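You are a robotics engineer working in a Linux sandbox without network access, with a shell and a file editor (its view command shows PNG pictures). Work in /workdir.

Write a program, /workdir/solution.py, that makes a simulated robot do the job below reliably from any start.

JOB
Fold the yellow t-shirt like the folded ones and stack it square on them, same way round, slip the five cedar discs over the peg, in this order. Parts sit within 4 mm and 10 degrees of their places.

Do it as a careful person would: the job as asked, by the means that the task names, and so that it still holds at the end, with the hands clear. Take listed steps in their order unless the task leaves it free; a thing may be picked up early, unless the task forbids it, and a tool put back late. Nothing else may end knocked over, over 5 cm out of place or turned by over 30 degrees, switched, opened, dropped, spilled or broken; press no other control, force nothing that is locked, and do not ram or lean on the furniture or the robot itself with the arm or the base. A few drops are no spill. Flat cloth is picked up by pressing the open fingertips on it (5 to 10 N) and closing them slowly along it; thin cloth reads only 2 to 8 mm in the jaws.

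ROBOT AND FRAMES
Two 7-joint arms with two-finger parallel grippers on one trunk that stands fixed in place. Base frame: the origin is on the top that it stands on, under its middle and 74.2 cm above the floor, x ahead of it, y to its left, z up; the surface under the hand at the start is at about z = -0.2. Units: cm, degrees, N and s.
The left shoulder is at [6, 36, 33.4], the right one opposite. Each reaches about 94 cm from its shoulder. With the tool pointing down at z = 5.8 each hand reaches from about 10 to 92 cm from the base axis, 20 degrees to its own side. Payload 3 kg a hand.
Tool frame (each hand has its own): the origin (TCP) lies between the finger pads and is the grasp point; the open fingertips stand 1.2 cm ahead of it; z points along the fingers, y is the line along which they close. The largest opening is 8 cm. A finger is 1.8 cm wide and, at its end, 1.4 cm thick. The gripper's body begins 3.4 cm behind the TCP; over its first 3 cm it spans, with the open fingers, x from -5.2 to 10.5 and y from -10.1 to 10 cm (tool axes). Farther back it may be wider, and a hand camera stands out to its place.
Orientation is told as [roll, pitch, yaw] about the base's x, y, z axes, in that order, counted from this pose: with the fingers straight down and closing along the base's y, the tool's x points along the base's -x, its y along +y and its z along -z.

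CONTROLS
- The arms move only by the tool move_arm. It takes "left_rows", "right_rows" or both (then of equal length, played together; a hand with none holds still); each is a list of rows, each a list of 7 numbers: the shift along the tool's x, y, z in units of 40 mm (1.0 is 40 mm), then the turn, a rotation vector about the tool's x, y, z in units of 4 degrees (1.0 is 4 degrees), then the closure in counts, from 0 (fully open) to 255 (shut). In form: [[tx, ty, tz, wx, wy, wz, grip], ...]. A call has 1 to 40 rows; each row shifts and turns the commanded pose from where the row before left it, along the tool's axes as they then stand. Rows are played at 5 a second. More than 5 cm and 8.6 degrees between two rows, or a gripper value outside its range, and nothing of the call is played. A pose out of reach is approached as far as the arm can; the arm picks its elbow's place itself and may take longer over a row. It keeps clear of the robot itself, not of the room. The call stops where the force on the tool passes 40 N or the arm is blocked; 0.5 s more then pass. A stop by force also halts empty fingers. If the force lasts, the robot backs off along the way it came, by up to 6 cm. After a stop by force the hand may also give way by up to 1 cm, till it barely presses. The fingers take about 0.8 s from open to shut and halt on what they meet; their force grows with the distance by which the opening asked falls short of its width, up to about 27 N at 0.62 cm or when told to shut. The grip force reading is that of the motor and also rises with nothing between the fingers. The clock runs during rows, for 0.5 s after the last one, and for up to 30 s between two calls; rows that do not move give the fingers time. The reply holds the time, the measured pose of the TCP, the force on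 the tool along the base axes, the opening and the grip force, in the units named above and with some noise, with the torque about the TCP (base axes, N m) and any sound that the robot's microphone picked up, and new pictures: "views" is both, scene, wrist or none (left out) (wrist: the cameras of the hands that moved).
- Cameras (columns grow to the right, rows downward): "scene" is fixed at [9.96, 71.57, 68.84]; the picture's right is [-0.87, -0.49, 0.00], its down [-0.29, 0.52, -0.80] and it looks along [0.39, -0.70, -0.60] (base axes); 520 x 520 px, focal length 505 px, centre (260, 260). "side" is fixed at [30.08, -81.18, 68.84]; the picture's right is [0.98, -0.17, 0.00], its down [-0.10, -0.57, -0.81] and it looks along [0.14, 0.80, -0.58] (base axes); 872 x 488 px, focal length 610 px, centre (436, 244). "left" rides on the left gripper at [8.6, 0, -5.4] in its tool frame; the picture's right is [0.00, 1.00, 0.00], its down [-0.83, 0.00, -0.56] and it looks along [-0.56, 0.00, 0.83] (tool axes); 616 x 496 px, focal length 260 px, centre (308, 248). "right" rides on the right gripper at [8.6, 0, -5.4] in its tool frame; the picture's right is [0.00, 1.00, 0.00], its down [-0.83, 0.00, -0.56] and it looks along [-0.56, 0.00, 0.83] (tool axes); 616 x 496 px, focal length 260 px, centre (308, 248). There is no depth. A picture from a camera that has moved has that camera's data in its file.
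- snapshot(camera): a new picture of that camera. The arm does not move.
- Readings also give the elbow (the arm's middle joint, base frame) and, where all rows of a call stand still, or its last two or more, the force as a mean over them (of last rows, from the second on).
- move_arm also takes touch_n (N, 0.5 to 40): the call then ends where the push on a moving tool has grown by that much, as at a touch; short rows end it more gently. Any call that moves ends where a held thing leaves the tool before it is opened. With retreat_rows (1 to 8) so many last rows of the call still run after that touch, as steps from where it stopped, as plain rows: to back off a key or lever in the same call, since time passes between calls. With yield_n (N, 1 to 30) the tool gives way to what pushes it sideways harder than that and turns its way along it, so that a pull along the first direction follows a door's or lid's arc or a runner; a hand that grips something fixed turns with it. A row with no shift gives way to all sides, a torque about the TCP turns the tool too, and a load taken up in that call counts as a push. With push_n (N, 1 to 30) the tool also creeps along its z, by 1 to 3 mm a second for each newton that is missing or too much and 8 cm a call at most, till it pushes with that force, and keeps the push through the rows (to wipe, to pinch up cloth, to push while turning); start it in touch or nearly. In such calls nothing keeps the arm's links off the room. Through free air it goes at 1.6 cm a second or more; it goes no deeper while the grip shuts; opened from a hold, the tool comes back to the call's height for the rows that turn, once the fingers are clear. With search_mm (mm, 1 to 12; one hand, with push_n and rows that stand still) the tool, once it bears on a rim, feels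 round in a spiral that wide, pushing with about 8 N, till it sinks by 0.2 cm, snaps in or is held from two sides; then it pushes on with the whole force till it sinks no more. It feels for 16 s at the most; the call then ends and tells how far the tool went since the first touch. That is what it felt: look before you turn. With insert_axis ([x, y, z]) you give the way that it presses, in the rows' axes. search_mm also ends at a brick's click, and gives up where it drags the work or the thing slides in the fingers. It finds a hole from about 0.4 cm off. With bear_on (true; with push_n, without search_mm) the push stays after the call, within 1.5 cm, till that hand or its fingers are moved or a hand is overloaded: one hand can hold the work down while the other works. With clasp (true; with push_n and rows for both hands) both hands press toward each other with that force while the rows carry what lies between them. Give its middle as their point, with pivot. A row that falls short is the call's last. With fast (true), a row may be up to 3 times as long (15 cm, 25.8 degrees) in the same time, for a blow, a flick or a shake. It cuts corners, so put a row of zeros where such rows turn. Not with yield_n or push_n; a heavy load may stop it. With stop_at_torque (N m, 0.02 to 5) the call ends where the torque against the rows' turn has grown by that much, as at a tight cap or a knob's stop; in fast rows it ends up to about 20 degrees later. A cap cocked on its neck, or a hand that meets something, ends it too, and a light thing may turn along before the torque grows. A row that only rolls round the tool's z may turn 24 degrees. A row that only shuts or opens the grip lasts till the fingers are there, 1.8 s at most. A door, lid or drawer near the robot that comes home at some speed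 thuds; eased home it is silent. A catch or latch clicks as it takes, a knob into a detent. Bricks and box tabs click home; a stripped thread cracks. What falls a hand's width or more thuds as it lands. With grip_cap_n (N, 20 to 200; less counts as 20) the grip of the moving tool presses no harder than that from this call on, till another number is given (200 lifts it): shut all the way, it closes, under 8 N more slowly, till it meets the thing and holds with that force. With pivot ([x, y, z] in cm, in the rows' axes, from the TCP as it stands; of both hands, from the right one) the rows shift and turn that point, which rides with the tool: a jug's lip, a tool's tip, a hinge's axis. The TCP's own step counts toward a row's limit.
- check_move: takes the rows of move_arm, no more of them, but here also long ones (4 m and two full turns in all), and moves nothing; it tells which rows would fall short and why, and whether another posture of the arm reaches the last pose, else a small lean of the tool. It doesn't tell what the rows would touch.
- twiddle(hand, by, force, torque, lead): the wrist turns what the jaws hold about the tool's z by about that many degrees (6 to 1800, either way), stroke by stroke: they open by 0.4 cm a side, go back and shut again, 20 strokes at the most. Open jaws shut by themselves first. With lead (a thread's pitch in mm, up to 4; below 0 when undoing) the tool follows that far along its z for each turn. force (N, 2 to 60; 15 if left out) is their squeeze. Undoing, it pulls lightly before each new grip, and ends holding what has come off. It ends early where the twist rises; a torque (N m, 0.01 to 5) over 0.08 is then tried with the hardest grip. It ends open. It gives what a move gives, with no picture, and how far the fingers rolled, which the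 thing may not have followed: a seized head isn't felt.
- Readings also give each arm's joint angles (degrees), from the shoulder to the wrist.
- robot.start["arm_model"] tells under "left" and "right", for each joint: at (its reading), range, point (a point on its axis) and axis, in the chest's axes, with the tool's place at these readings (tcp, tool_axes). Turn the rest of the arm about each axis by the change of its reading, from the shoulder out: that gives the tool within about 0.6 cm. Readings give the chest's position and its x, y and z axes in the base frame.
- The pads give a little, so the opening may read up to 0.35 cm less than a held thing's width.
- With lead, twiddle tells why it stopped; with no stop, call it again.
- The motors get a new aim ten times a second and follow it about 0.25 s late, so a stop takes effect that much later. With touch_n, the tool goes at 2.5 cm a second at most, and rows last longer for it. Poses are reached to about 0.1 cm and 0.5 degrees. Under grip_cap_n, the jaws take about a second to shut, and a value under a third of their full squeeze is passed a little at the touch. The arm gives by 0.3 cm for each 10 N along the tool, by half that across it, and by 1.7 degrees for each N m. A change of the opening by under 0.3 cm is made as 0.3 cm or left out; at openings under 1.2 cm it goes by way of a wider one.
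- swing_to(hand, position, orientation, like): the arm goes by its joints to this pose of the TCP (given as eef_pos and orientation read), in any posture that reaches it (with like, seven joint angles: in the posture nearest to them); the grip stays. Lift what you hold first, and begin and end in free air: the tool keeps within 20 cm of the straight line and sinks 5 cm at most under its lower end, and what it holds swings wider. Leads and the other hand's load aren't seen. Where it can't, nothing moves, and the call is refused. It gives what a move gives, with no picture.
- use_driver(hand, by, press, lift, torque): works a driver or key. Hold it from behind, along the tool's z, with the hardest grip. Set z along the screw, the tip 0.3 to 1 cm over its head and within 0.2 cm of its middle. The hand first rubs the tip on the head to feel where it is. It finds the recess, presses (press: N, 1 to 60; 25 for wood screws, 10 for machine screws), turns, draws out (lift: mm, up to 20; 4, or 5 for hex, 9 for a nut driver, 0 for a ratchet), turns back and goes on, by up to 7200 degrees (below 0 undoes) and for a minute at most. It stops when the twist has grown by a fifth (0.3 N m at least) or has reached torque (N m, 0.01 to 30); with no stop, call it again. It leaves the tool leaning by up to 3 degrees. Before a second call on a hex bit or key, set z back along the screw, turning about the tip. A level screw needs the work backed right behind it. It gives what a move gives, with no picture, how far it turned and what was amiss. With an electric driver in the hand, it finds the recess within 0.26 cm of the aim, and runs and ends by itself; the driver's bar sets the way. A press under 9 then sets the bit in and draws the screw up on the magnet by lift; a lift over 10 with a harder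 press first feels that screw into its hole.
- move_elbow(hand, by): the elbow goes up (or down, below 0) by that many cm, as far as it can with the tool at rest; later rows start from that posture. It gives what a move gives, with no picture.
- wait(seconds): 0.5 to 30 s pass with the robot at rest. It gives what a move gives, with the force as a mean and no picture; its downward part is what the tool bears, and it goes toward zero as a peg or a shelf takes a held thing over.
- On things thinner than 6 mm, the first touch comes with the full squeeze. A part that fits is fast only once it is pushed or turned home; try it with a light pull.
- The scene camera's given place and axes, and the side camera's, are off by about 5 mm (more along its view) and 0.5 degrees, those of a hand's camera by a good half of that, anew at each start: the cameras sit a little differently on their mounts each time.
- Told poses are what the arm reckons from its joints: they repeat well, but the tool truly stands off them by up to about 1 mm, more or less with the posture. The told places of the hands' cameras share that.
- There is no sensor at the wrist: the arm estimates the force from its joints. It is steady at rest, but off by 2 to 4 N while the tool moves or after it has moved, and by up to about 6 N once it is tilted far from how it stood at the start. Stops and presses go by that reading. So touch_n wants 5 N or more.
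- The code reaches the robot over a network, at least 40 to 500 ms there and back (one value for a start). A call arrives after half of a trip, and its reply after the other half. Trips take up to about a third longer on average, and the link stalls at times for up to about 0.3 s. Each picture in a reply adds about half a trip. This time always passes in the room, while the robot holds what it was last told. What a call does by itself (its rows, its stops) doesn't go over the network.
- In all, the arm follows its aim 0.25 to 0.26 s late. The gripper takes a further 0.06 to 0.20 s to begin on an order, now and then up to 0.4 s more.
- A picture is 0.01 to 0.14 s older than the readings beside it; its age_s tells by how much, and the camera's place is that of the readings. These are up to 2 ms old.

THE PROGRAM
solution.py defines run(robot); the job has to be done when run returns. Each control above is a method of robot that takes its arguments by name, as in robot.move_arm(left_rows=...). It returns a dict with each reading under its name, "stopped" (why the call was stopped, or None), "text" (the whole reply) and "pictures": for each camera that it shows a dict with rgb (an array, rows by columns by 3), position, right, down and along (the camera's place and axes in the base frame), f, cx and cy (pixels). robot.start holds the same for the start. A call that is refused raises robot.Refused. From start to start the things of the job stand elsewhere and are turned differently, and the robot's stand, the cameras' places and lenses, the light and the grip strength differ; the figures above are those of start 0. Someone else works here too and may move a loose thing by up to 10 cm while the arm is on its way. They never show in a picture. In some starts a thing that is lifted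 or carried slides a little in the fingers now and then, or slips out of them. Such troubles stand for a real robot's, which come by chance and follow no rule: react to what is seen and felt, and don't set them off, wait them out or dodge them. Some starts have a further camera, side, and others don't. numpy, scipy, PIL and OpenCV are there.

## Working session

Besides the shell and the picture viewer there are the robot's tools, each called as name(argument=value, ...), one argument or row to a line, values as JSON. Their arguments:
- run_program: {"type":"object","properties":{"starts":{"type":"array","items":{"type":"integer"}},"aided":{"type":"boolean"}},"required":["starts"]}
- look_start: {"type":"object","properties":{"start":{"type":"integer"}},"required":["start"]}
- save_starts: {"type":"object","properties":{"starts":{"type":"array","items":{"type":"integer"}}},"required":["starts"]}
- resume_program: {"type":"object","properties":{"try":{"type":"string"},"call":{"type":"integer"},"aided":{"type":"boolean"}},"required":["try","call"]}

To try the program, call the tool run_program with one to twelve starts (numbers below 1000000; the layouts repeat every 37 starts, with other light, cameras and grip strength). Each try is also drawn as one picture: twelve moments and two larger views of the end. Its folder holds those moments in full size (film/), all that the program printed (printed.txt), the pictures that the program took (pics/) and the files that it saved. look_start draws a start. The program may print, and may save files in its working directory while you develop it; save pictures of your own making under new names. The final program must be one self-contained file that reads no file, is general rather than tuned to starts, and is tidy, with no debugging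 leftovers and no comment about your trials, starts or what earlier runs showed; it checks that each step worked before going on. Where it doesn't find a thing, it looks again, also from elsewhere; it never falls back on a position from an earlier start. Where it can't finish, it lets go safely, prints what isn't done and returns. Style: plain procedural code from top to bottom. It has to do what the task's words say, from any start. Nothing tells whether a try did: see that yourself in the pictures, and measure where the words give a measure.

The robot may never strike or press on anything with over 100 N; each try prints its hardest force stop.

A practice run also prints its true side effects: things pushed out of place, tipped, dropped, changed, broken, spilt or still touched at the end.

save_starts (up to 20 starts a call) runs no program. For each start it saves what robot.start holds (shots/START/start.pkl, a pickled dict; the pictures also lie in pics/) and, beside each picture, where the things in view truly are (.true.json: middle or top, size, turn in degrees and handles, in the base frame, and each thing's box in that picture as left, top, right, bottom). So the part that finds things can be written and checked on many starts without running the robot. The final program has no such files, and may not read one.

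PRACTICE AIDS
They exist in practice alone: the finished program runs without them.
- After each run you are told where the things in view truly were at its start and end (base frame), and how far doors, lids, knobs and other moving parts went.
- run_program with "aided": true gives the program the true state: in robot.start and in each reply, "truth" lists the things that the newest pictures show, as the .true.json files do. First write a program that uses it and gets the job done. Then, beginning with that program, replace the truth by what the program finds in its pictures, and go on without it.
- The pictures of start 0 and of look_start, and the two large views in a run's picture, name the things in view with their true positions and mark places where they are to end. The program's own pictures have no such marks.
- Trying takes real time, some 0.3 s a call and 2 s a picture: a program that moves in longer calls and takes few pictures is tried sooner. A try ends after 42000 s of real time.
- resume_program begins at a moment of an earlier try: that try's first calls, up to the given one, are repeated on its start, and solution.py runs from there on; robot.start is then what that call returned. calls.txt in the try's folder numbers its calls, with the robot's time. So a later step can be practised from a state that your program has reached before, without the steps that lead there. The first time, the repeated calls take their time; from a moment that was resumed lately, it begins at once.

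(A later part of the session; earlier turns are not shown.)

```bash
cd /workdir && wc -l src/*.py && cat src/1_base.py src/2_*.py
```

```text
  403 src/1_base.py
  275 src/2_vision.py
   97 src/3_model.py
  313 src/4_plan.py
  221 src/5_shirt.py
  219 src/6_discs.py
   16 src/7_run.py
 1544 total
"""Fold the yellow t-shirt, stack it on the folded ones, then slip the five cedar discs over the peg.

Units are cm, degrees and N, in the base frame. A hand's pose is [x, y, z, yaw, lean_x, lean_y]:
the lean tells which way, and by how many degrees, the wrist stands off from straight above the fingers.
"""
import itertools

import cv2
import numpy as np
from scipy import ndimage, optimize
from scipy.spatial.transform import Rotation

# The robot.
HANDS = ("left", "right")
SHOULDER = {"left": np.array([6.0, 36.0, 33.4]), "right": np.array([6.0, -36.0, 33.4])}
MID_YAW = {"left": -45.0, "right": 45.0}
DOWN = np.diag([-1.0, 1.0, -1.0])
CAMERA = np.array([8.6, 0.0, -5.4])
TIP = 1.2
HULL = np.array([(10.3, 2.3, -4.4), (10.3, -2.3, -4.4), (6, 0, -3.4), (3, 10, -3.4), (3, -10, -3.4), (-3, 10, -3.4),
                 (-3, -10, -3.4), (0, 5, -3.4), (0, -5, -3.4), (-5.2, 0, -3.4)])
# Its fixed parts as upright cylinders: x, y, radius, foot, top.
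POSTS = [(-1, 0, 2.5, 0, 120), (0, 0, 4.5, 0, 12), (5, 36, 10, 0, 60), (5, -36, 10, 0, 60),
         (6, 36, 13, 27, 40), (6, -36, 13, 27, 40)]
POLE_LEAN = 0.08
# An arm's joints: link length, offset and twist (Denavit-Hartenberg), angle at the reading 0, and the readings' range.
JOINTS = np.array([(0, 0, 0, 0, -164, 164), (0, 0, -90, 0, -99, 99), (0, 31.6, 90, 0, -164, 164), (8.25, 0, 90, 0, 40, 174),
                   (-8.25, 38.4, -90, 0, -164, 164), (0, 0, 90, 180, -33, 179), (8.8, 20.7, 90, 180, -209, 119)])
SENSE = {"left": np.array([-1, 1, -1, -1, -1, -1, -1]), "right": np.array([1, 1, 1, -1, 1, -1, 1])}
# An arm's shape as balls: link, x, y, z, radius. The first eight are its foot and upper arm.
BALLS = np.array([(0, 0, 0, -28, 9), (0, 0, 0, -20, 7), (0, 0, 0, -12, 6.5), (0, 0, -7, 0, 6), (1, 0, 0, 7, 6), (1, 0, 0, 0, 6),
                  (1, 0, -10, 2, 6), (1, 0, -17, 0, 5.7), (2, 0, 0, -8, 6), (2, 8.25, 5.5, 0, 5.5), (3, 0, 0, 5.5, 5.5),
                  (3, -8.25, 8, 0, 5.8), (4, 0, 0, -23, 5.6), (4, 0, 5, -17, 4.2), (4, 0, 8.5, -10, 3.2), (4, 0, 8, 0, 5),
                  (4, 0, 0, 0, 5), (5, 8.8, 3.5, 0, 4.6), (5, 8.8, -2, 0, 4.6), (6, 0, 0, -12.7, 4.6), (6, 0, 6.8, -7, 3.6),
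                  (6, 0, -6.8, -7, 3.6), (6, 0, 0, -7, 3.6), (6, 7.6, 0, -6.5, 3.2), (6, 0, 0, -1, 2.8)])

# The flat shirt: u runs across from its middle line, v from the hem to the collar.
HALF_SHIRT = np.array([[0, 0], [15.9, 0], [15.9, 25], [18.5, 22.5], [24.7, 29], [13.3, 37], [6.2, 40.3],
                       [5.3, 41.6], [3.5, 39.9], [0, 39.5]])
SHIRT = np.vstack([HALF_SHIRT, HALF_SHIRT[::-1] * [-1, 1]])
SHIRT_LENGTH, DOT = HALF_SHIRT[:, 1].max(), np.array([0.0, 30.0])
HEM, SLEEVE, SEAM = HALF_SHIRT[[1, 4, 5]]
# The two-handed holds that open a shirt out, from the last one back to the first.
STEPS = ("crease", "edge", "diagonal", "sleeves")
PINCH_Z, LAY_Z, CLEAR_Z = 1.8, 2.8, 17.0
# The wider a pinch, the more layers it takes: a corner, both the front and the back, or those and the flaps under them.
CORNER_PINCH, CREASE_PINCH, WIDE_PINCH = 3.3, 4.5, 7.0
LEAST_GAP = {CORNER_PINCH: 0.08, CREASE_PINCH: 0.27, WIDE_PINCH: 0.54}
# A crease rolls out by this much when it is let go, and the shoulders spread when the doubled strip hangs.
ROLL, SPREAD = 0.9, 1.4
# The knit is taut between two hands once it is drawn out by this much.
STRETCH = 1.7
PILE_TOP, NEAT = 4.8, 2.5
# A style tells for each hand: how far the elbow is swung; the wrist's outward lean at the pinch, at the top of the lay and
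# at its end; its forward lean at the top and at the end; its twist at the pinch, and how that changes on the way up.
# The rows are: usual, least, most, and the scale of the cost.
STYLE = np.tile([(0, 15, 15, 15, 0, 0, 0, 0), (-90, -22, -40, -22, -40, -32, -85, -60),
                 (90, 20, 45, 20, 40, 12, 85, 60), (50, 20, 30, 20, 30, 10, 40, 30)], 2)
# A lay on the table ends with this much more forward lean, and the one on the pile has this much more outward lean.
BOW, TUCK = 17, 8
MOVE_COST, TOO_COSTLY = 40, 400

# The cedar discs.
DISCS, DISC_RADIUS, DISC_HEIGHT = 5, 1.8, 1.6
BOARD_TOP, PEG_TOP = 0.8, 9.6

# Maps of the table are indexed [x, y], with PX cells a centimetre.
PX = 5
MAP_CORNER = np.array([-15.0, -110.0])
CELLS = MAP_CORNER + np.indices((115 * PX, 185 * PX)).transpose(1, 2, 0) / PX

# The robot, its last readings, and what has been found out about the table.
world = {}


# ---------------------------------------------------------------- geometry

def unit(angle):
    return np.stack([np.cos(np.radians(angle)), np.sin(np.radians(angle))], -1)


def heading(v):
    return np.degrees(np.arctan2(v[..., 1], v[..., 0]))


def length(v):
    return np.linalg.norm(v, axis=-1)


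def wrap(angle):
    return (angle + 180) % 360 - 180


def frame_at(origin, angle):
    """A plane frame is three rows: its origin and its two axes."""
    return np.array([origin, unit(angle), unit(angle + 90)])


def out_of(frame, points):
    points = np.asarray(points, float)
    return (frame[..., :1, :] if points.ndim > 1 else frame[..., 0, :]) + points @ frame[..., 1:, :]


def into(frame, points):
    return (points - frame[0]) @ frame[1:].T


def resample(polygon, step):
    closed = np.vstack([polygon, polygon[:1]])
    walked = np.r_[0, np.cumsum(length(np.diff(closed, axis=0)))]
    return np.stack([np.interp(np.arange(0, walked[-1], step), walked, c) for c in closed.T], 1)


def sample(grid, points):
    cells = (np.asarray(points, float)[..., :2] - MAP_CORNER) * PX
    return ndimage.map_coordinates(grid, cells.reshape(-1, 2).T, order=1, mode="nearest").reshape(cells.shape[:-1])


def depth_in(mask):
    """The distance to a region's rim: above zero inside it, below zero outside."""
    inside, outside = (cv2.distanceTransform(m.astype(np.uint8), cv2.DIST_L2, 0) for m in (mask, ~mask))
    return np.clip(np.where(mask, inside - 0.5, 0.5 - outside) / PX, -200, 200)


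def region(polygon):
    corners = np.round((polygon - MAP_CORNER)[:, ::-1] * PX * 16).astype(np.int32)
    return cv2.fillPoly(np.zeros(CELLS.shape[:2], np.uint8), [corners], 1, shift=4) > 0


# ---------------------------------------------------------------- the arms

def place(hand, xy, z, yaw, lean=(0, 0)):
    """A pose, or many, with the yaw counted within the wrist's range."""
    xy, lean = np.asarray(xy, float), np.asarray(lean, float)
    mid = heading(xy[..., :2] - SHOULDER[hand][:2]) + MID_YAW[hand]
    return np.stack(np.broadcast_arrays(xy[..., 0], xy[..., 1], z, mid + wrap(yaw - mid), lean[..., 0], lean[..., 1]), -1)


def raised(q, by):
    return q + np.array([0, 0, by, 0, 0, 0])


def backed(q, by):
    """A pose drawn back along its fingers."""
    return q - np.r_[by * tool_axes(q)[:, 2], 0, 0, 0]


def tool_axes(q):
    rows = q.reshape(-1, 6)
    lean = Rotation.from_rotvec(rows[:, [5, 4, 3]] * [-1, 1, 0], degrees=True).as_matrix()
    yaw = Rotation.from_rotvec(rows[:, [5, 4, 3]] * [0, 0, 1], degrees=True).as_matrix()
    return (lean @ yaw @ DOWN).reshape(q.shape[:-1] + (3, 3))


def reading(hand, name):
    return world["reply"][hand + "_" + name]


def measured_axes(hand):
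    return Rotation.from_euler("xyz", reading(hand, "orientation"), degrees=True).as_matrix() @ DOWN


def pose(hand):
    axes, position = measured_axes(hand), reading(hand, "eef_pos")
    lean = unit(heading(-axes[:, 2])) * np.degrees(np.arccos(np.clip(-axes[2, 2], -1, 1)))
    upright = Rotation.from_rotvec([lean[1], -lean[0], 0], degrees=True).as_matrix() @ axes
    return place(hand, position, position[2], heading(-upright[:, 0]), lean)


def is_at(hand, q):
    off = pose(hand) - q
    return length(off[:3]) < 1.2 and length(wrap(off[3:])) < 6


def clear_of_work(hand):
    """A hand's pose, lifted over all that is on the table."""
    return raised(pose(hand), max(0, world["table_z"] + CLEAR_Z - pose(hand)[2]))


def clearance(q, points, gap):
    """How far points keep from the fingers, the palm and the camera of a hand at these poses."""
    local = (points - q[..., None, :3]) @ tool_axes(q)
    local[..., 1] = abs(local[..., 1])
    boxes = np.array([[(-0.9, gap / 2, -3.4), (0.9, gap / 2 + 1.7, TIP)], [(-4, 0, -25), (4, 10.1, -3.4)],
                      [(-5.2, 0, -25), (11, 2.5, -3.4)]])
    return np.min([length(local - np.clip(local, low, high)).min(-1) for low, high in boxes], axis=0)


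def hand_room(hand, q):
    """By how many cm poses keep within the wrist's turn and the hand clear of the things on the table."""
    hull = q[..., None, :3] + HULL @ np.swapaxes(tool_axes(q), -1, -2)
    room = [(175 - abs(wrap(q[..., 3] - heading(q[..., :3] - SHOULDER[hand]) - MID_YAW[hand]))) / 4,
            2 + 3 * (hull[..., 2].min(-1) - world["table_z"] - 0.6)]
    for depth, top in world["obstacles"].values():
        room.append(2 * np.maximum(-sample(depth, hull), hull[..., 2] - world["table_z"] - top).min(-1))
    if "peg" in world:
        room.append(2 * clearance(q, world["peg"] - np.outer([0, 2.5, 5, 7.5], (0, 0, 1)), 6) - 3)
    return np.min(room, axis=0)


def leeway(hand, q):
    """By how many cm poses keep within the arm's reach and clear of the robot and the things on the table."""
    axes = tool_axes(q)
    along = axes[..., 2]
    stem = q[..., :3] - 20.7 * along
    outward = (stem - SHOULDER[hand]) * [1, 1, 0]
    offset = outward - along * np.sum(outward * along, -1, keepdims=True)
    wrist = stem - 8.8 * offset / length(offset)[..., None]
    span = length(wrist - SHOULDER[hand])
    twist = abs(wrap(q[..., 3] - heading(outward) - MID_YAW[hand]))
    room = [70.5 - span, span - 22.5, length(outward) - 21, (158 - twist) / 4, hand_room(hand, q)]
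    hull = q[..., None, :3] + HULL @ np.swapaxes(axes, -1, -2)
    for x, y, radius, foot, top in POSTS:
        parts = [(hull, 1.0), (stem[..., None, :], 5.0)] + [(wrist[..., None, :], 8.0)] * int(y != SHOULDER[hand][1])
        for points, thick in parts:
            over = abs(points[..., 2] - (foot + top) / 2) - (top - foot) / 2
            room.append(np.maximum(np.hypot(points[..., 0] - x, points[..., 1] - y) - radius, over).min(-1) - thick)
    return np.min(room, axis=0)


def links(hand, joints):
    """The origin and the three axes of each of an arm's links. The last is the tool."""
    turns = unit(joints * SENSE[hand] + JOINTS[:, 3])[..., None]
    origin, (x, y, z) = SHOULDER[hand], np.eye(3)
    frames = np.empty(joints.shape + (4, 3))
    for i, ((reach, offset), (cos, sin)) in enumerate(zip(JOINTS[:, :2], unit(JOINTS[:, 2]))):
        y, z = cos * y + sin * z, cos * z - sin * y
        origin = origin + reach * x + offset * z
        x, y = turns[..., i, 0, :] * x + turns[..., i, 1, :] * y, turns[..., i, 0, :] * y - turns[..., i, 1, :] * x
        for row, vector in enumerate((origin, x, y, z)):
            frames[..., i, row, :] = vector
    return frames


def postures(hand, joints, path):
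    """An arm's joints along a path of poses. Like the robot, it turns them as little as it can at each step."""
    goals, found = tool_axes(path), []
    for i in range(path.shape[-2]):
        for _ in range(3 if i else 10):
            frames = links(hand, joints)
            points, axes = frames[..., 0, :], frames[..., 3, :] * SENSE[hand][:, None]
            rates = np.concatenate([np.cross(axes, points[..., 6:, :] - points) / 40, axes], -1)
            miss = np.concatenate([(path[..., i, :3] - points[..., 6, :]) / 40,
                                   np.cross(frames[..., 6, 1:, :], goals[..., i, :, :], axisb=-2).sum(-2) / 2], -1)
            step = np.degrees(rates @ np.linalg.solve(np.swapaxes(rates, -1, -2) @ rates + 0.002 * np.eye(6), miss[..., None]))[..., 0]
            joints = joints + step * 40 / np.maximum(40, length(step))[..., None]
        found.append(joints)
    return np.stack(found, -2)


def upright(hand, q, swung=0.0):
    """Joints from which an arm comes to a pose with its elbow upright, or swung aside."""
    sense, azimuth = SENSE[hand][0], heading(q[..., :3] - 20 * tool_axes(q)[..., 2] - SHOULDER[hand])
    return np.stack(np.broadcast_arrays(sense * azimuth - swung, 15, swung, 110, 0, 55, sense * (azimuth - q[..., 3])), -1)


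def posture_at(hand, q, swung):
    return postures(hand, upright(hand, q, swung), q[None])[0]


def balls_of(hand, joints):
    middles = out_of(links(hand, joints)[..., BALLS[:, 0].astype(int), :, :], BALLS[:, None, 1:4])[..., 0, :]
    return np.concatenate([middles, 0 * middles[..., :1] + BALLS[:, 4:]], -1)


def gap_between(a, b):
    """The least gap between two sets of balls (x, y, z, radius)."""
    squares = length(a[..., :3])[..., None] ** 2 + length(b[..., None, :, :3]) ** 2 - 2 * a[..., :3] @ np.swapaxes(b[..., :3], -1, -2)
    return (np.sqrt(abs(squares)) - a[..., 3:] - b[..., None, :, 3]).min((-1, -2))


def cramped(room):
    """A fault that grows as a room falls below 3 cm, and steeply near 0."""
    return sum(slope * np.maximum(0, start - room) for start, slope in ((3, 0.5), (1.3, 2.5), (0.2, 6)))


def rehearse(paths, starts):
    """Go through the hands' paths in thought. Gives faults for joint limits, reach and collisions."""
    rooms, arms = [], []
    for hand, path in paths.items():
        joints = postures(hand, starts[hand], path)
        arms.append(balls_of(hand, joints))
        x, y, z, radius = np.moveaxis(arms[-1], -1, 0)
        rooms += [np.minimum((joints - JOINTS[:, 4]) / 5, (JOINTS[:, 5] - joints) / (5, 4, 5, 2, 5, 5, 5)).min(-1),
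                  3.2 - 2 * length(arms[-1][..., -1, :3] + tool_axes(path)[..., 2] - path[..., :3]),
                  (np.hypot(x + POLE_LEAN * z, y) - radius - np.interp(z, (6, 14), (5, 3))).min(-1),
                  gap_between(arms[-1][..., :8, :], arms[-1][..., 13:, :]) - 1,
                  hand_room(hand, path) + 0.5]
    if len(arms) == 2:
        rooms.append(gap_between(*arms) - 1.5)
    return cramped(np.concatenate(np.broadcast_arrays(*rooms), -1))


# ---------------------------------------------------------------- moving

def counts(gap):
    return float(np.clip(255 * (1 - gap / 8), 0, 255))


def play(rows, **options):
    world["reply"] = world["robot"].move_arm(**{hand + "_rows": r for hand, r in rows.items()}, **options)
    return not world["reply"]["stopped"]


def rows_through(hand, path):
    position, axes, rows = np.array(reading(hand, "eef_pos")), measured_axes(hand), []
    for q, turned in zip(path, tool_axes(path)):
        step = np.r_[axes.T @ (q[:3] - position), Rotation.from_matrix(axes.T @ turned).as_rotvec(degrees=True)]
        rows.append([*map(float, step / 4), counts(world["gap"][hand])])
        position, axes = q[:3], turned
    return rows


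def follow(paths, **options):
    """Play a row for each pose of the hands' paths. True if the hands arrived."""
    for first in range(0, max(map(len, paths.values())), 40):
        parts = {hand: path[first:first + 40] for hand, path in paths.items()}
< truncated lines 327-389 >
...oints = {hand: posture_at(hand, q, swung[hand]) for hand, q in stop.items()}
    if len(stop) == 2:
        left, right = (balls_of(hand, np.linspace(reading(hand, "joint angles"), joints[hand], 16)) for hand in HANDS)
        left_first, right_first = (min(gap_between(left[1:], right[i]).min(), gap_between(right[1:], left[-1 - i]).min()) for i in (0, -1))
        order = HANDS if left_first > right_first else HANDS[::-1]
    barred = [hand for hand in order if not (is_at(hand, stop[hand]) or swing_straight(hand, stop[hand], joints[hand]))]
    return all([swing(hand, stop[hand], swung[hand]) for hand in barred])


def touch_down(hand, q):
    """Lower a hand slowly toward a pose until it touches. True if it touched."""
    go({hand: q}, speed=1.0, touch_n=6)
    return bool(world["reply"]["stopped"])


def grip(hands, gaps, **options):
    world["gap"].update(dict.fromkeys(hands, gaps[-1]))
    return play(dict.fromkeys(hands, [[0, 0, 0, 0, 0, 0, counts(gap)] for gap in gaps]), **options)


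def let_go(hands, gap):
    """Open the fingers and draw them back."""
    grip(hands, [gap])
    return go({hand: backed(pose(hand), 7) for hand in hands})


# ---------------------------------------------------------------- seeing

def eye_pose(hand, spot, height, yaw, tilt=0.0):
    """The pose with the hand's camera over a spot, looking down, or by tilt degrees ahead."""
    q = place(hand, spot, world["table_z"] + height, yaw, unit(yaw) * (34.2 - tilt))
    q[..., :3] -= tool_axes(q) @ CAMERA
    return q


def picture(hand):
    return world["robot"].snapshot(camera=hand)["pictures"][hand]


def seen_at(pic, points):
    """The colours that a hand's picture shows at these points, and whether it sees them past its open fingers."""
    rays = points - pic["position"]
    ahead = np.maximum(rays @ np.asarray(pic["along"]), 1e-3)
    right, down = rays @ np.asarray(pic["right"]) / ahead, rays @ np.asarray(pic["down"]) / ahead
    col, row = pic["cx"] + pic["f"] * right - 0.5, pic["cy"] + pic["f"] * down - 0.5
    smooth = cv2.GaussianBlur(pic["rgb"].astype(np.float32), (0, 0), 0.7)
    rgb = cv2.remap(smooth, col.astype(np.float32), row.astype(np.float32), cv2.INTER_LINEAR) + 4
    seen = (col > 1) & (col < smooth.shape[1] - 2) & (row > 1) & (down < 0.7) & ((down < 0.26) | (abs(right) < 0.3))
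    return rgb, seen


def top_view(pic, height):
    return seen_at(pic, np.dstack([CELLS, np.full(CELLS.shape[:2], world["table_z"] + height)]))


def redness(rgb):
    return (rgb[..., 0] - rgb[..., 1]) / np.maximum(rgb[..., 0], rgb[..., 1])


def yellowness(rgb):
    return 1 - rgb[..., 2] / rgb[..., 1] - 1.3 * abs(redness(rgb))


def tidied(mask, operation, size):
    kernel = cv2.getStructuringElement(cv2.MORPH_ELLIPSE, (int(size * PX) | 1,) * 2)
    return cv2.morphologyEx(mask.astype(np.uint8), operation, kernel) > 0


def largest(mask):
    labels, count = ndimage.label(mask)
    return labels == 1 + np.argmax(np.bincount(labels.ravel())[1:]) if count else mask


def area(mask):
    return mask.sum() / PX ** 2


def outline_of(mask):
    contours = cv2.findContours(mask.astype(np.uint8), cv2.RETR_EXTERNAL, cv2.CHAIN_APPROX_NONE)[0]
    return resample(MAP_CORNER + max(contours, key=len)[:, 0, ::-1] / PX, 0.7)


def box_of(outline, angle):
    """The rectangle that an outline follows best, as a frame (x within 45 degrees of angle) and its size."""
    angles = angle + np.arange(-45, 45, 0.5)
    spans = [np.percentile(outline @ unit(angles + turn).T, [7, 93], axis=0) for turn in (0, 90)]
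    best = np.argmin(np.diff(spans[0], axis=0) * np.diff(spans[1], axis=0))
    frame = frame_at((0, 0), angles[best])
    low, high = into(frame, outline).min(0), into(frame, outline).max(0)
    return frame_at(out_of(frame, (low + high) / 2), angles[best]), high - low


def find_pile(pic):
    """The top folded shirt: a frame whose x runs from its collar to its fold, and its size."""
    rgb, seen = top_view(pic, 4.2)
    green = -redness(rgb)
    bright = seen & (rgb[..., 1] > 0.4 * np.percentile(rgb[..., 1][seen], 80)) & (rgb[..., 1] > 0.9 * rgb[..., 2])
    level = (np.percentile(green[bright], 40) + np.sort(green[bright])[-150 * PX ** 2:].min()) / 2
    labels = ndimage.label(tidied(bright & (green > level), cv2.MORPH_OPEN, 0.8))[0]
    patches = 1 + np.flatnonzero(np.bincount(labels.ravel())[1:] > 200 * PX ** 2)
    for label in sorted(patches, key=lambda patch: -green[labels == patch].mean()):
        mask = ndimage.binary_fill_holes(labels == label)
        frame, size = box_of(outline_of(mask), 0)
        if size[0] < size[1]:
            frame, size = box_of(outline_of(mask), heading(frame[2]))
        if size[0] < 30 and area(mask) > 0.7 * size.prod():
            along = into(frame, CELLS[mask])[:, 0]
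            if np.sum(along > size[0] / 2 - 2) < np.sum(along < 2 - size[0] / 2):
                frame = frame_at(frame[0], heading(-frame[1]))
            return {"frame": frame, "size": size, "mask": mask, "level": level, "whole": seen[tidied(mask, cv2.MORPH_DILATE, 2)].all()}
    return None


def find_shirt(pic, height=0.5):
    """The yellow shirt as seen from above, with the place of the red dot of its print if that shows."""
    rgb, seen = top_view(pic, height)
    yellow = yellowness(rgb)
    lit = seen & (world["on_table"] > -4) & (rgb[..., 1] > 25)
    if area(lit) < 150:
        return None
    cloth = np.sort(yellow[lit])[-100 * PX ** 2]
    if cloth < max(np.percentile(yellow[lit], 30), 0) + 0.22:
        return None
    wood = np.median(yellow[lit & (yellow < cloth - 0.2)]).clip(0)
    mask = tidied(lit & (yellow > (cloth + wood) / 2), cv2.MORPH_OPEN, 0.6)
    tint = redness(rgb) - np.median(redness(rgb)[lit])
    printed = tidied(mask, cv2.MORPH_DILATE, 5) & lit & (abs(tint) > 0.15) & (world["free"] > 1) & (rgb.max(-1) > 50)
    printed &= (tint < 0) | (rgb[..., 0] > 0.7 * np.median(rgb[..., 0][lit]))
    mask = ndimage.binary_fill_holes(largest(tidied(mask | tidied(printed, cv2.MORPH_OPEN, 0.6), cv2.MORPH_CLOSE, 1.4)))
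    if area(mask) < 100:
        return None
    red = (redness(rgb) - np.median(redness(rgb)[mask])) * (mask & (rgb[..., 0] > 0.75 * np.median(rgb[..., 0][mask])))
    dot = largest(tidied(red > max(0.14, red.max() / 2), cv2.MORPH_OPEN, 1.2))
    return {"mask": mask, "depth": depth_in(mask), "outline": outline_of(mask), "rgb": rgb,
            "dot": CELLS[dot].mean(0) if area(dot) > 3 else None,
            "whole": seen[tidied(mask, cv2.MORPH_DILATE, 1)].all()}


def ring_of(grid, radius):
    """A map's values on a circle round each cell."""
    return np.array([np.roll(grid, shift, (0, 1)) for shift in np.round(unit(np.arange(0, 360, 30)) * radius * PX).astype(int)])


def peaks_of(score, least):
    peaks = (score == ndimage.maximum_filter(score, 3 * PX)) & (score > least)
    spots = []
    for peak, top in sorted(zip(CELLS[peaks].tolist(), score[peaks]), key=lambda found: -found[1]):
        weights = np.maximum(0, score - top / 2) * (length(CELLS - peak) < 1.2)
        spots.append(np.average(CELLS.reshape(-1, 2), axis=0, weights=weights.ravel()))
    return spots


def find_peg(pic, near, within):
    """The peg, from a picture taken about straight above it: a spot of pale wood with the brown board all round."""
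    rgb, seen = top_view(pic, near[2] - world["table_z"])
    pale = np.log(cv2.GaussianBlur(np.maximum(2 * rgb[..., 1] - rgb[..., 2], 4), (0, 0), 0.15 * PX))
    score = pale - ring_of(pale, 1.6).max(0)
    spots = peaks_of(score * (seen & (length(CELLS - near[:2]) < within) & (rgb[..., 2] < 0.85 * rgb[..., 0])), 0.2)
    return np.r_[spots[0], near[2]] if spots else None


def find_discs(pic, height=2.2, on_rim=False):
    """The middles of orange rings whose tops are at about this height over the table, or of any small orange spots."""
    rgb, seen = top_view(pic, height)
    orange = cv2.GaussianBlur(rgb[..., 0] - rgb[..., 1], (0, 0), 0.12 * PX) * seen
    ring, around = np.sort(ring_of(orange, 1.2), axis=0), np.sort(ring_of(orange, DISC_RADIUS + 0.9), axis=0)
    score = np.minimum(ring[1] - orange, 1.3 * (ring[1] - around[6])) / (abs(ring[6]) + 15)
    if on_rim:
        spot = cv2.GaussianBlur(orange, (0, 0), 0.8 * PX)
        score = 1.25 * (spot - around[10]) / (abs(spot) + 15) * ring_of(seen, 3).all(0)
    return peaks_of(score * (world["on_table"] > 0), 0.25)


def find_edge(pic, middle, angle, reach):
    """The table's edge that lies toward angle from a spot: its outward normal and its offset along that."""
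    best = (-np.inf, None, None)
    offsets = np.arange(8, 60, 0.5)
    for normal in angle + np.arange(-8, 8.1, 1):
        points = out_of(frame_at(middle, normal), np.stack(np.meshgrid(offsets, np.arange(-reach, reach), indexing="ij"), -1))
        rgb, seen = seen_at(pic, np.dstack([points, np.full(points.shape[:2], world["table_z"])]))
        wood = np.minimum(yellowness(rgb), 0.15) + 0.1 * np.log(rgb[..., 1])
        drop = np.where(seen[:-3] & seen[3:], np.clip(wood[:-3] - wood[3:], -0.3, 0.3), 0).mean(1)
        drop = ndimage.gaussian_filter1d(drop, 1)
        if drop.max() > best[0]:
            best = (drop.max(), unit(normal), middle @ unit(normal) + offsets[np.argmax(drop)] + 0.75)
    return best[1:]


def map_table(pics):
    """Note where the table ends, which part of it is bare, and the middle of the room for folding."""
    pile = world["pile"]["frame"]
    far, far_at = find_edge(pics["right"], out_of(pile, (-5, -40)), heading(pile[1]), 22)
    side, side_at = find_edge(pics["right"], out_of(pile, (-8, -40)), heading(far) - 90, 20)
    world["on_table"] = np.minimum(far_at - CELLS @ far, side_at - CELLS @ side).astype(np.float32)
    world["work"] = frame_at(np.linalg.solve([far, side], [far_at - 20, (side_at + pile[0] @ side + 10) / 2]), heading(far))
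    views = {hand: top_view(pic, 0.5) for hand, pic in pics.items()}
    nearer = length(CELLS - pics["left"]["position"][:2]) < length(CELLS - pics["right"]["position"][:2]) + 20
    things = np.zeros(CELLS.shape[:2], bool)
    for hand, share in (("left", nearer), ("right", ~(nearer & views["left"][1]))):
        rgb, seen = views[hand]
        seen = seen & (world["on_table"] > 1.5)
        things |= seen & share & (redness(rgb) > np.median(redness(rgb)[seen]) + 0.14) & (rgb[..., 0] > 35)
    labels = ndimage.label(tidied(things, cv2.MORPH_OPEN, 1.0))[0]
    things = (labels > 0) & (np.bincount(labels.ravel())[labels] > 25 * PX ** 2)
    stack = tidied(world["pile"]["mask"], cv2.MORPH_DILATE, 1.5)
    bare = ~(things | tidied(stack, cv2.MORPH_DILATE, 3))
    for x, y, radius, foot, top in POSTS:
        bare &= (CELLS[..., 0] > x + min(radius, 9)) | (abs(CELLS[..., 1] - y) > radius)
    world.update(bare=depth_in(bare), free=np.minimum(depth_in(bare), world["on_table"]))
    world["obstacles"].update(low=(depth_in(things), 3.0), pile=(depth_in(stack), 5.0))


def bare_spot(room):
    """A pose of the right hand just over the table, where there is room and both hands reach."""
    room = np.minimum(room, 13) - 0.05 * length(CELLS - world["peg"][:2])
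    spots = CELLS[::PX, ::PX][((room > 1) & (CELLS[..., 1] < world["peg"][1]))[::PX, ::PX]]
    poses = {hand: place(hand, spots, world["table_z"] + 3.2, heading(spots - SHOULDER[hand][:2]) + 2 * MID_YAW[hand]) for hand in HANDS}
    return poses["right"][np.argmax(sample(room, spots) + 5 * np.minimum(leeway("right", poses["right"]), 4)
                                    + 0.5 * np.minimum(leeway("left", poses["left"]), 4))]


def feel_table(shirt):
    """Find the table's height with the right hand's fingertips."""
    q = bare_spot(np.minimum(world["free"], -shirt["depth"]))
    look_from({"left": rest_pose("left"), "right": raised(q, 14)})
    if go({"right": q}, gap=3):
        for _ in range(4):
            if touch_down("right", raised(q, -4.5)):
                grip(["right"], [3] * 5, push_n=9)
            if reading("right", "ft_force")[2] > 5.5:
                world["table_z"] = pose("right")[2] - TIP
                return go({"right": raised(q, 14)})
    return False


def look_from(stop):
    """Bring the hands to these poses and open the fingers out of the cameras' view."""
    bring(stop)
    if any(world["gap"][hand] < 8 for hand in stop):
        grip(stop, [8])


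def view_from_above(hand, spot, height, tilt, aside=()):
    """A hand's picture from over a spot. It faces the table's far edge, unless the arm has more room otherwise."""
    poses = eye_pose(hand, spot, height, heading(world["work"][1]) + np.array([0, 30, -30, 60, -60, 90, -90, 130, 180]), tilt)
    look_from({hand: poses[np.argmax(np.minimum(leeway(hand, poses), 3))], **{other: rest_pose(other) for other in aside}})
    return picture(hand)


def rest_pose(hand):
    return place(hand, (46, 26) if hand == "left" else (30, -66), 34, -60 if hand == "left" else 30)


def survey():
    """Find the pile, the peg, the table's edges and height, and the room to work in."""
    for spot, beside in [((48, 12), (6, 0)), ((55, 28), (8, 3)), ((45, -8), (8, -3)), ((35, 20), (3, 0)), ((60, 5), (7, 0))]:
        look_from({"left": eye_pose("left", spot, 52, 0, 8), "right": eye_pose("right", np.add(spot, (0, -50)), 50, 0, 8)})
        pile = find_pile(picture("left"))
        if pile is None:
            continue
        ahead = frame_at(pile["frame"][0], wrap(4 * heading(pile["frame"][1])) / 4)
        before_pile = out_of(ahead, np.subtract((-pile["size"][0] / 2, 0), beside))
        look_from({"left": eye_pose("left", before_pile, 48, heading(ahead[1]), 12),
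                   "right": eye_pose("right", out_of(ahead, (-2, -46)), 52, heading(ahead[1]), 10)})
        pics = {hand: picture(hand) for hand in HANDS}
        pile, peg = find_pile(pics["left"]), find_peg(pics["left"], np.r_[before_pile, PEG_TOP], 9)
        if pile is None or peg is None or length(pile["frame"][0] - ahead[0]) > 12:
            continue
        world.update(pile=pile, peg=peg)
        map_table(pics)
        shirt = find_shirt(pics["right"]) or look_at_shirt()
        if shirt and feel_table(shirt) and look_at_pile():
            world["peg"][2] = world["table_z"] + PEG_TOP
            map_table(pics)
            return True
    return False


def over_pile():
    return view_from_above("left", world["pile"]["frame"][0], 44, 8, ["right"])


def look_at_pile():
    pile = find_pile(over_pile())
    if pile and pile["whole"]:
        world["pile"] = pile
    return pile is world["pile"]


def look_at_shirt():
    """See the whole shirt from above with the right hand's camera, from several places if need be."""
    shirt = None
    for spot in out_of(world["work"], [(0, 0), (0, 25), (-12, -15), (10, -10)]):
        if shirt:
            spot = (shirt["outline"].min(0) + shirt["outline"].max(0)) / 2
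        shirt = find_shirt(view_from_above("right", spot, 50, 10, ["left"]))
        if shirt and shirt["whole"]:
            break
    return shirt
```

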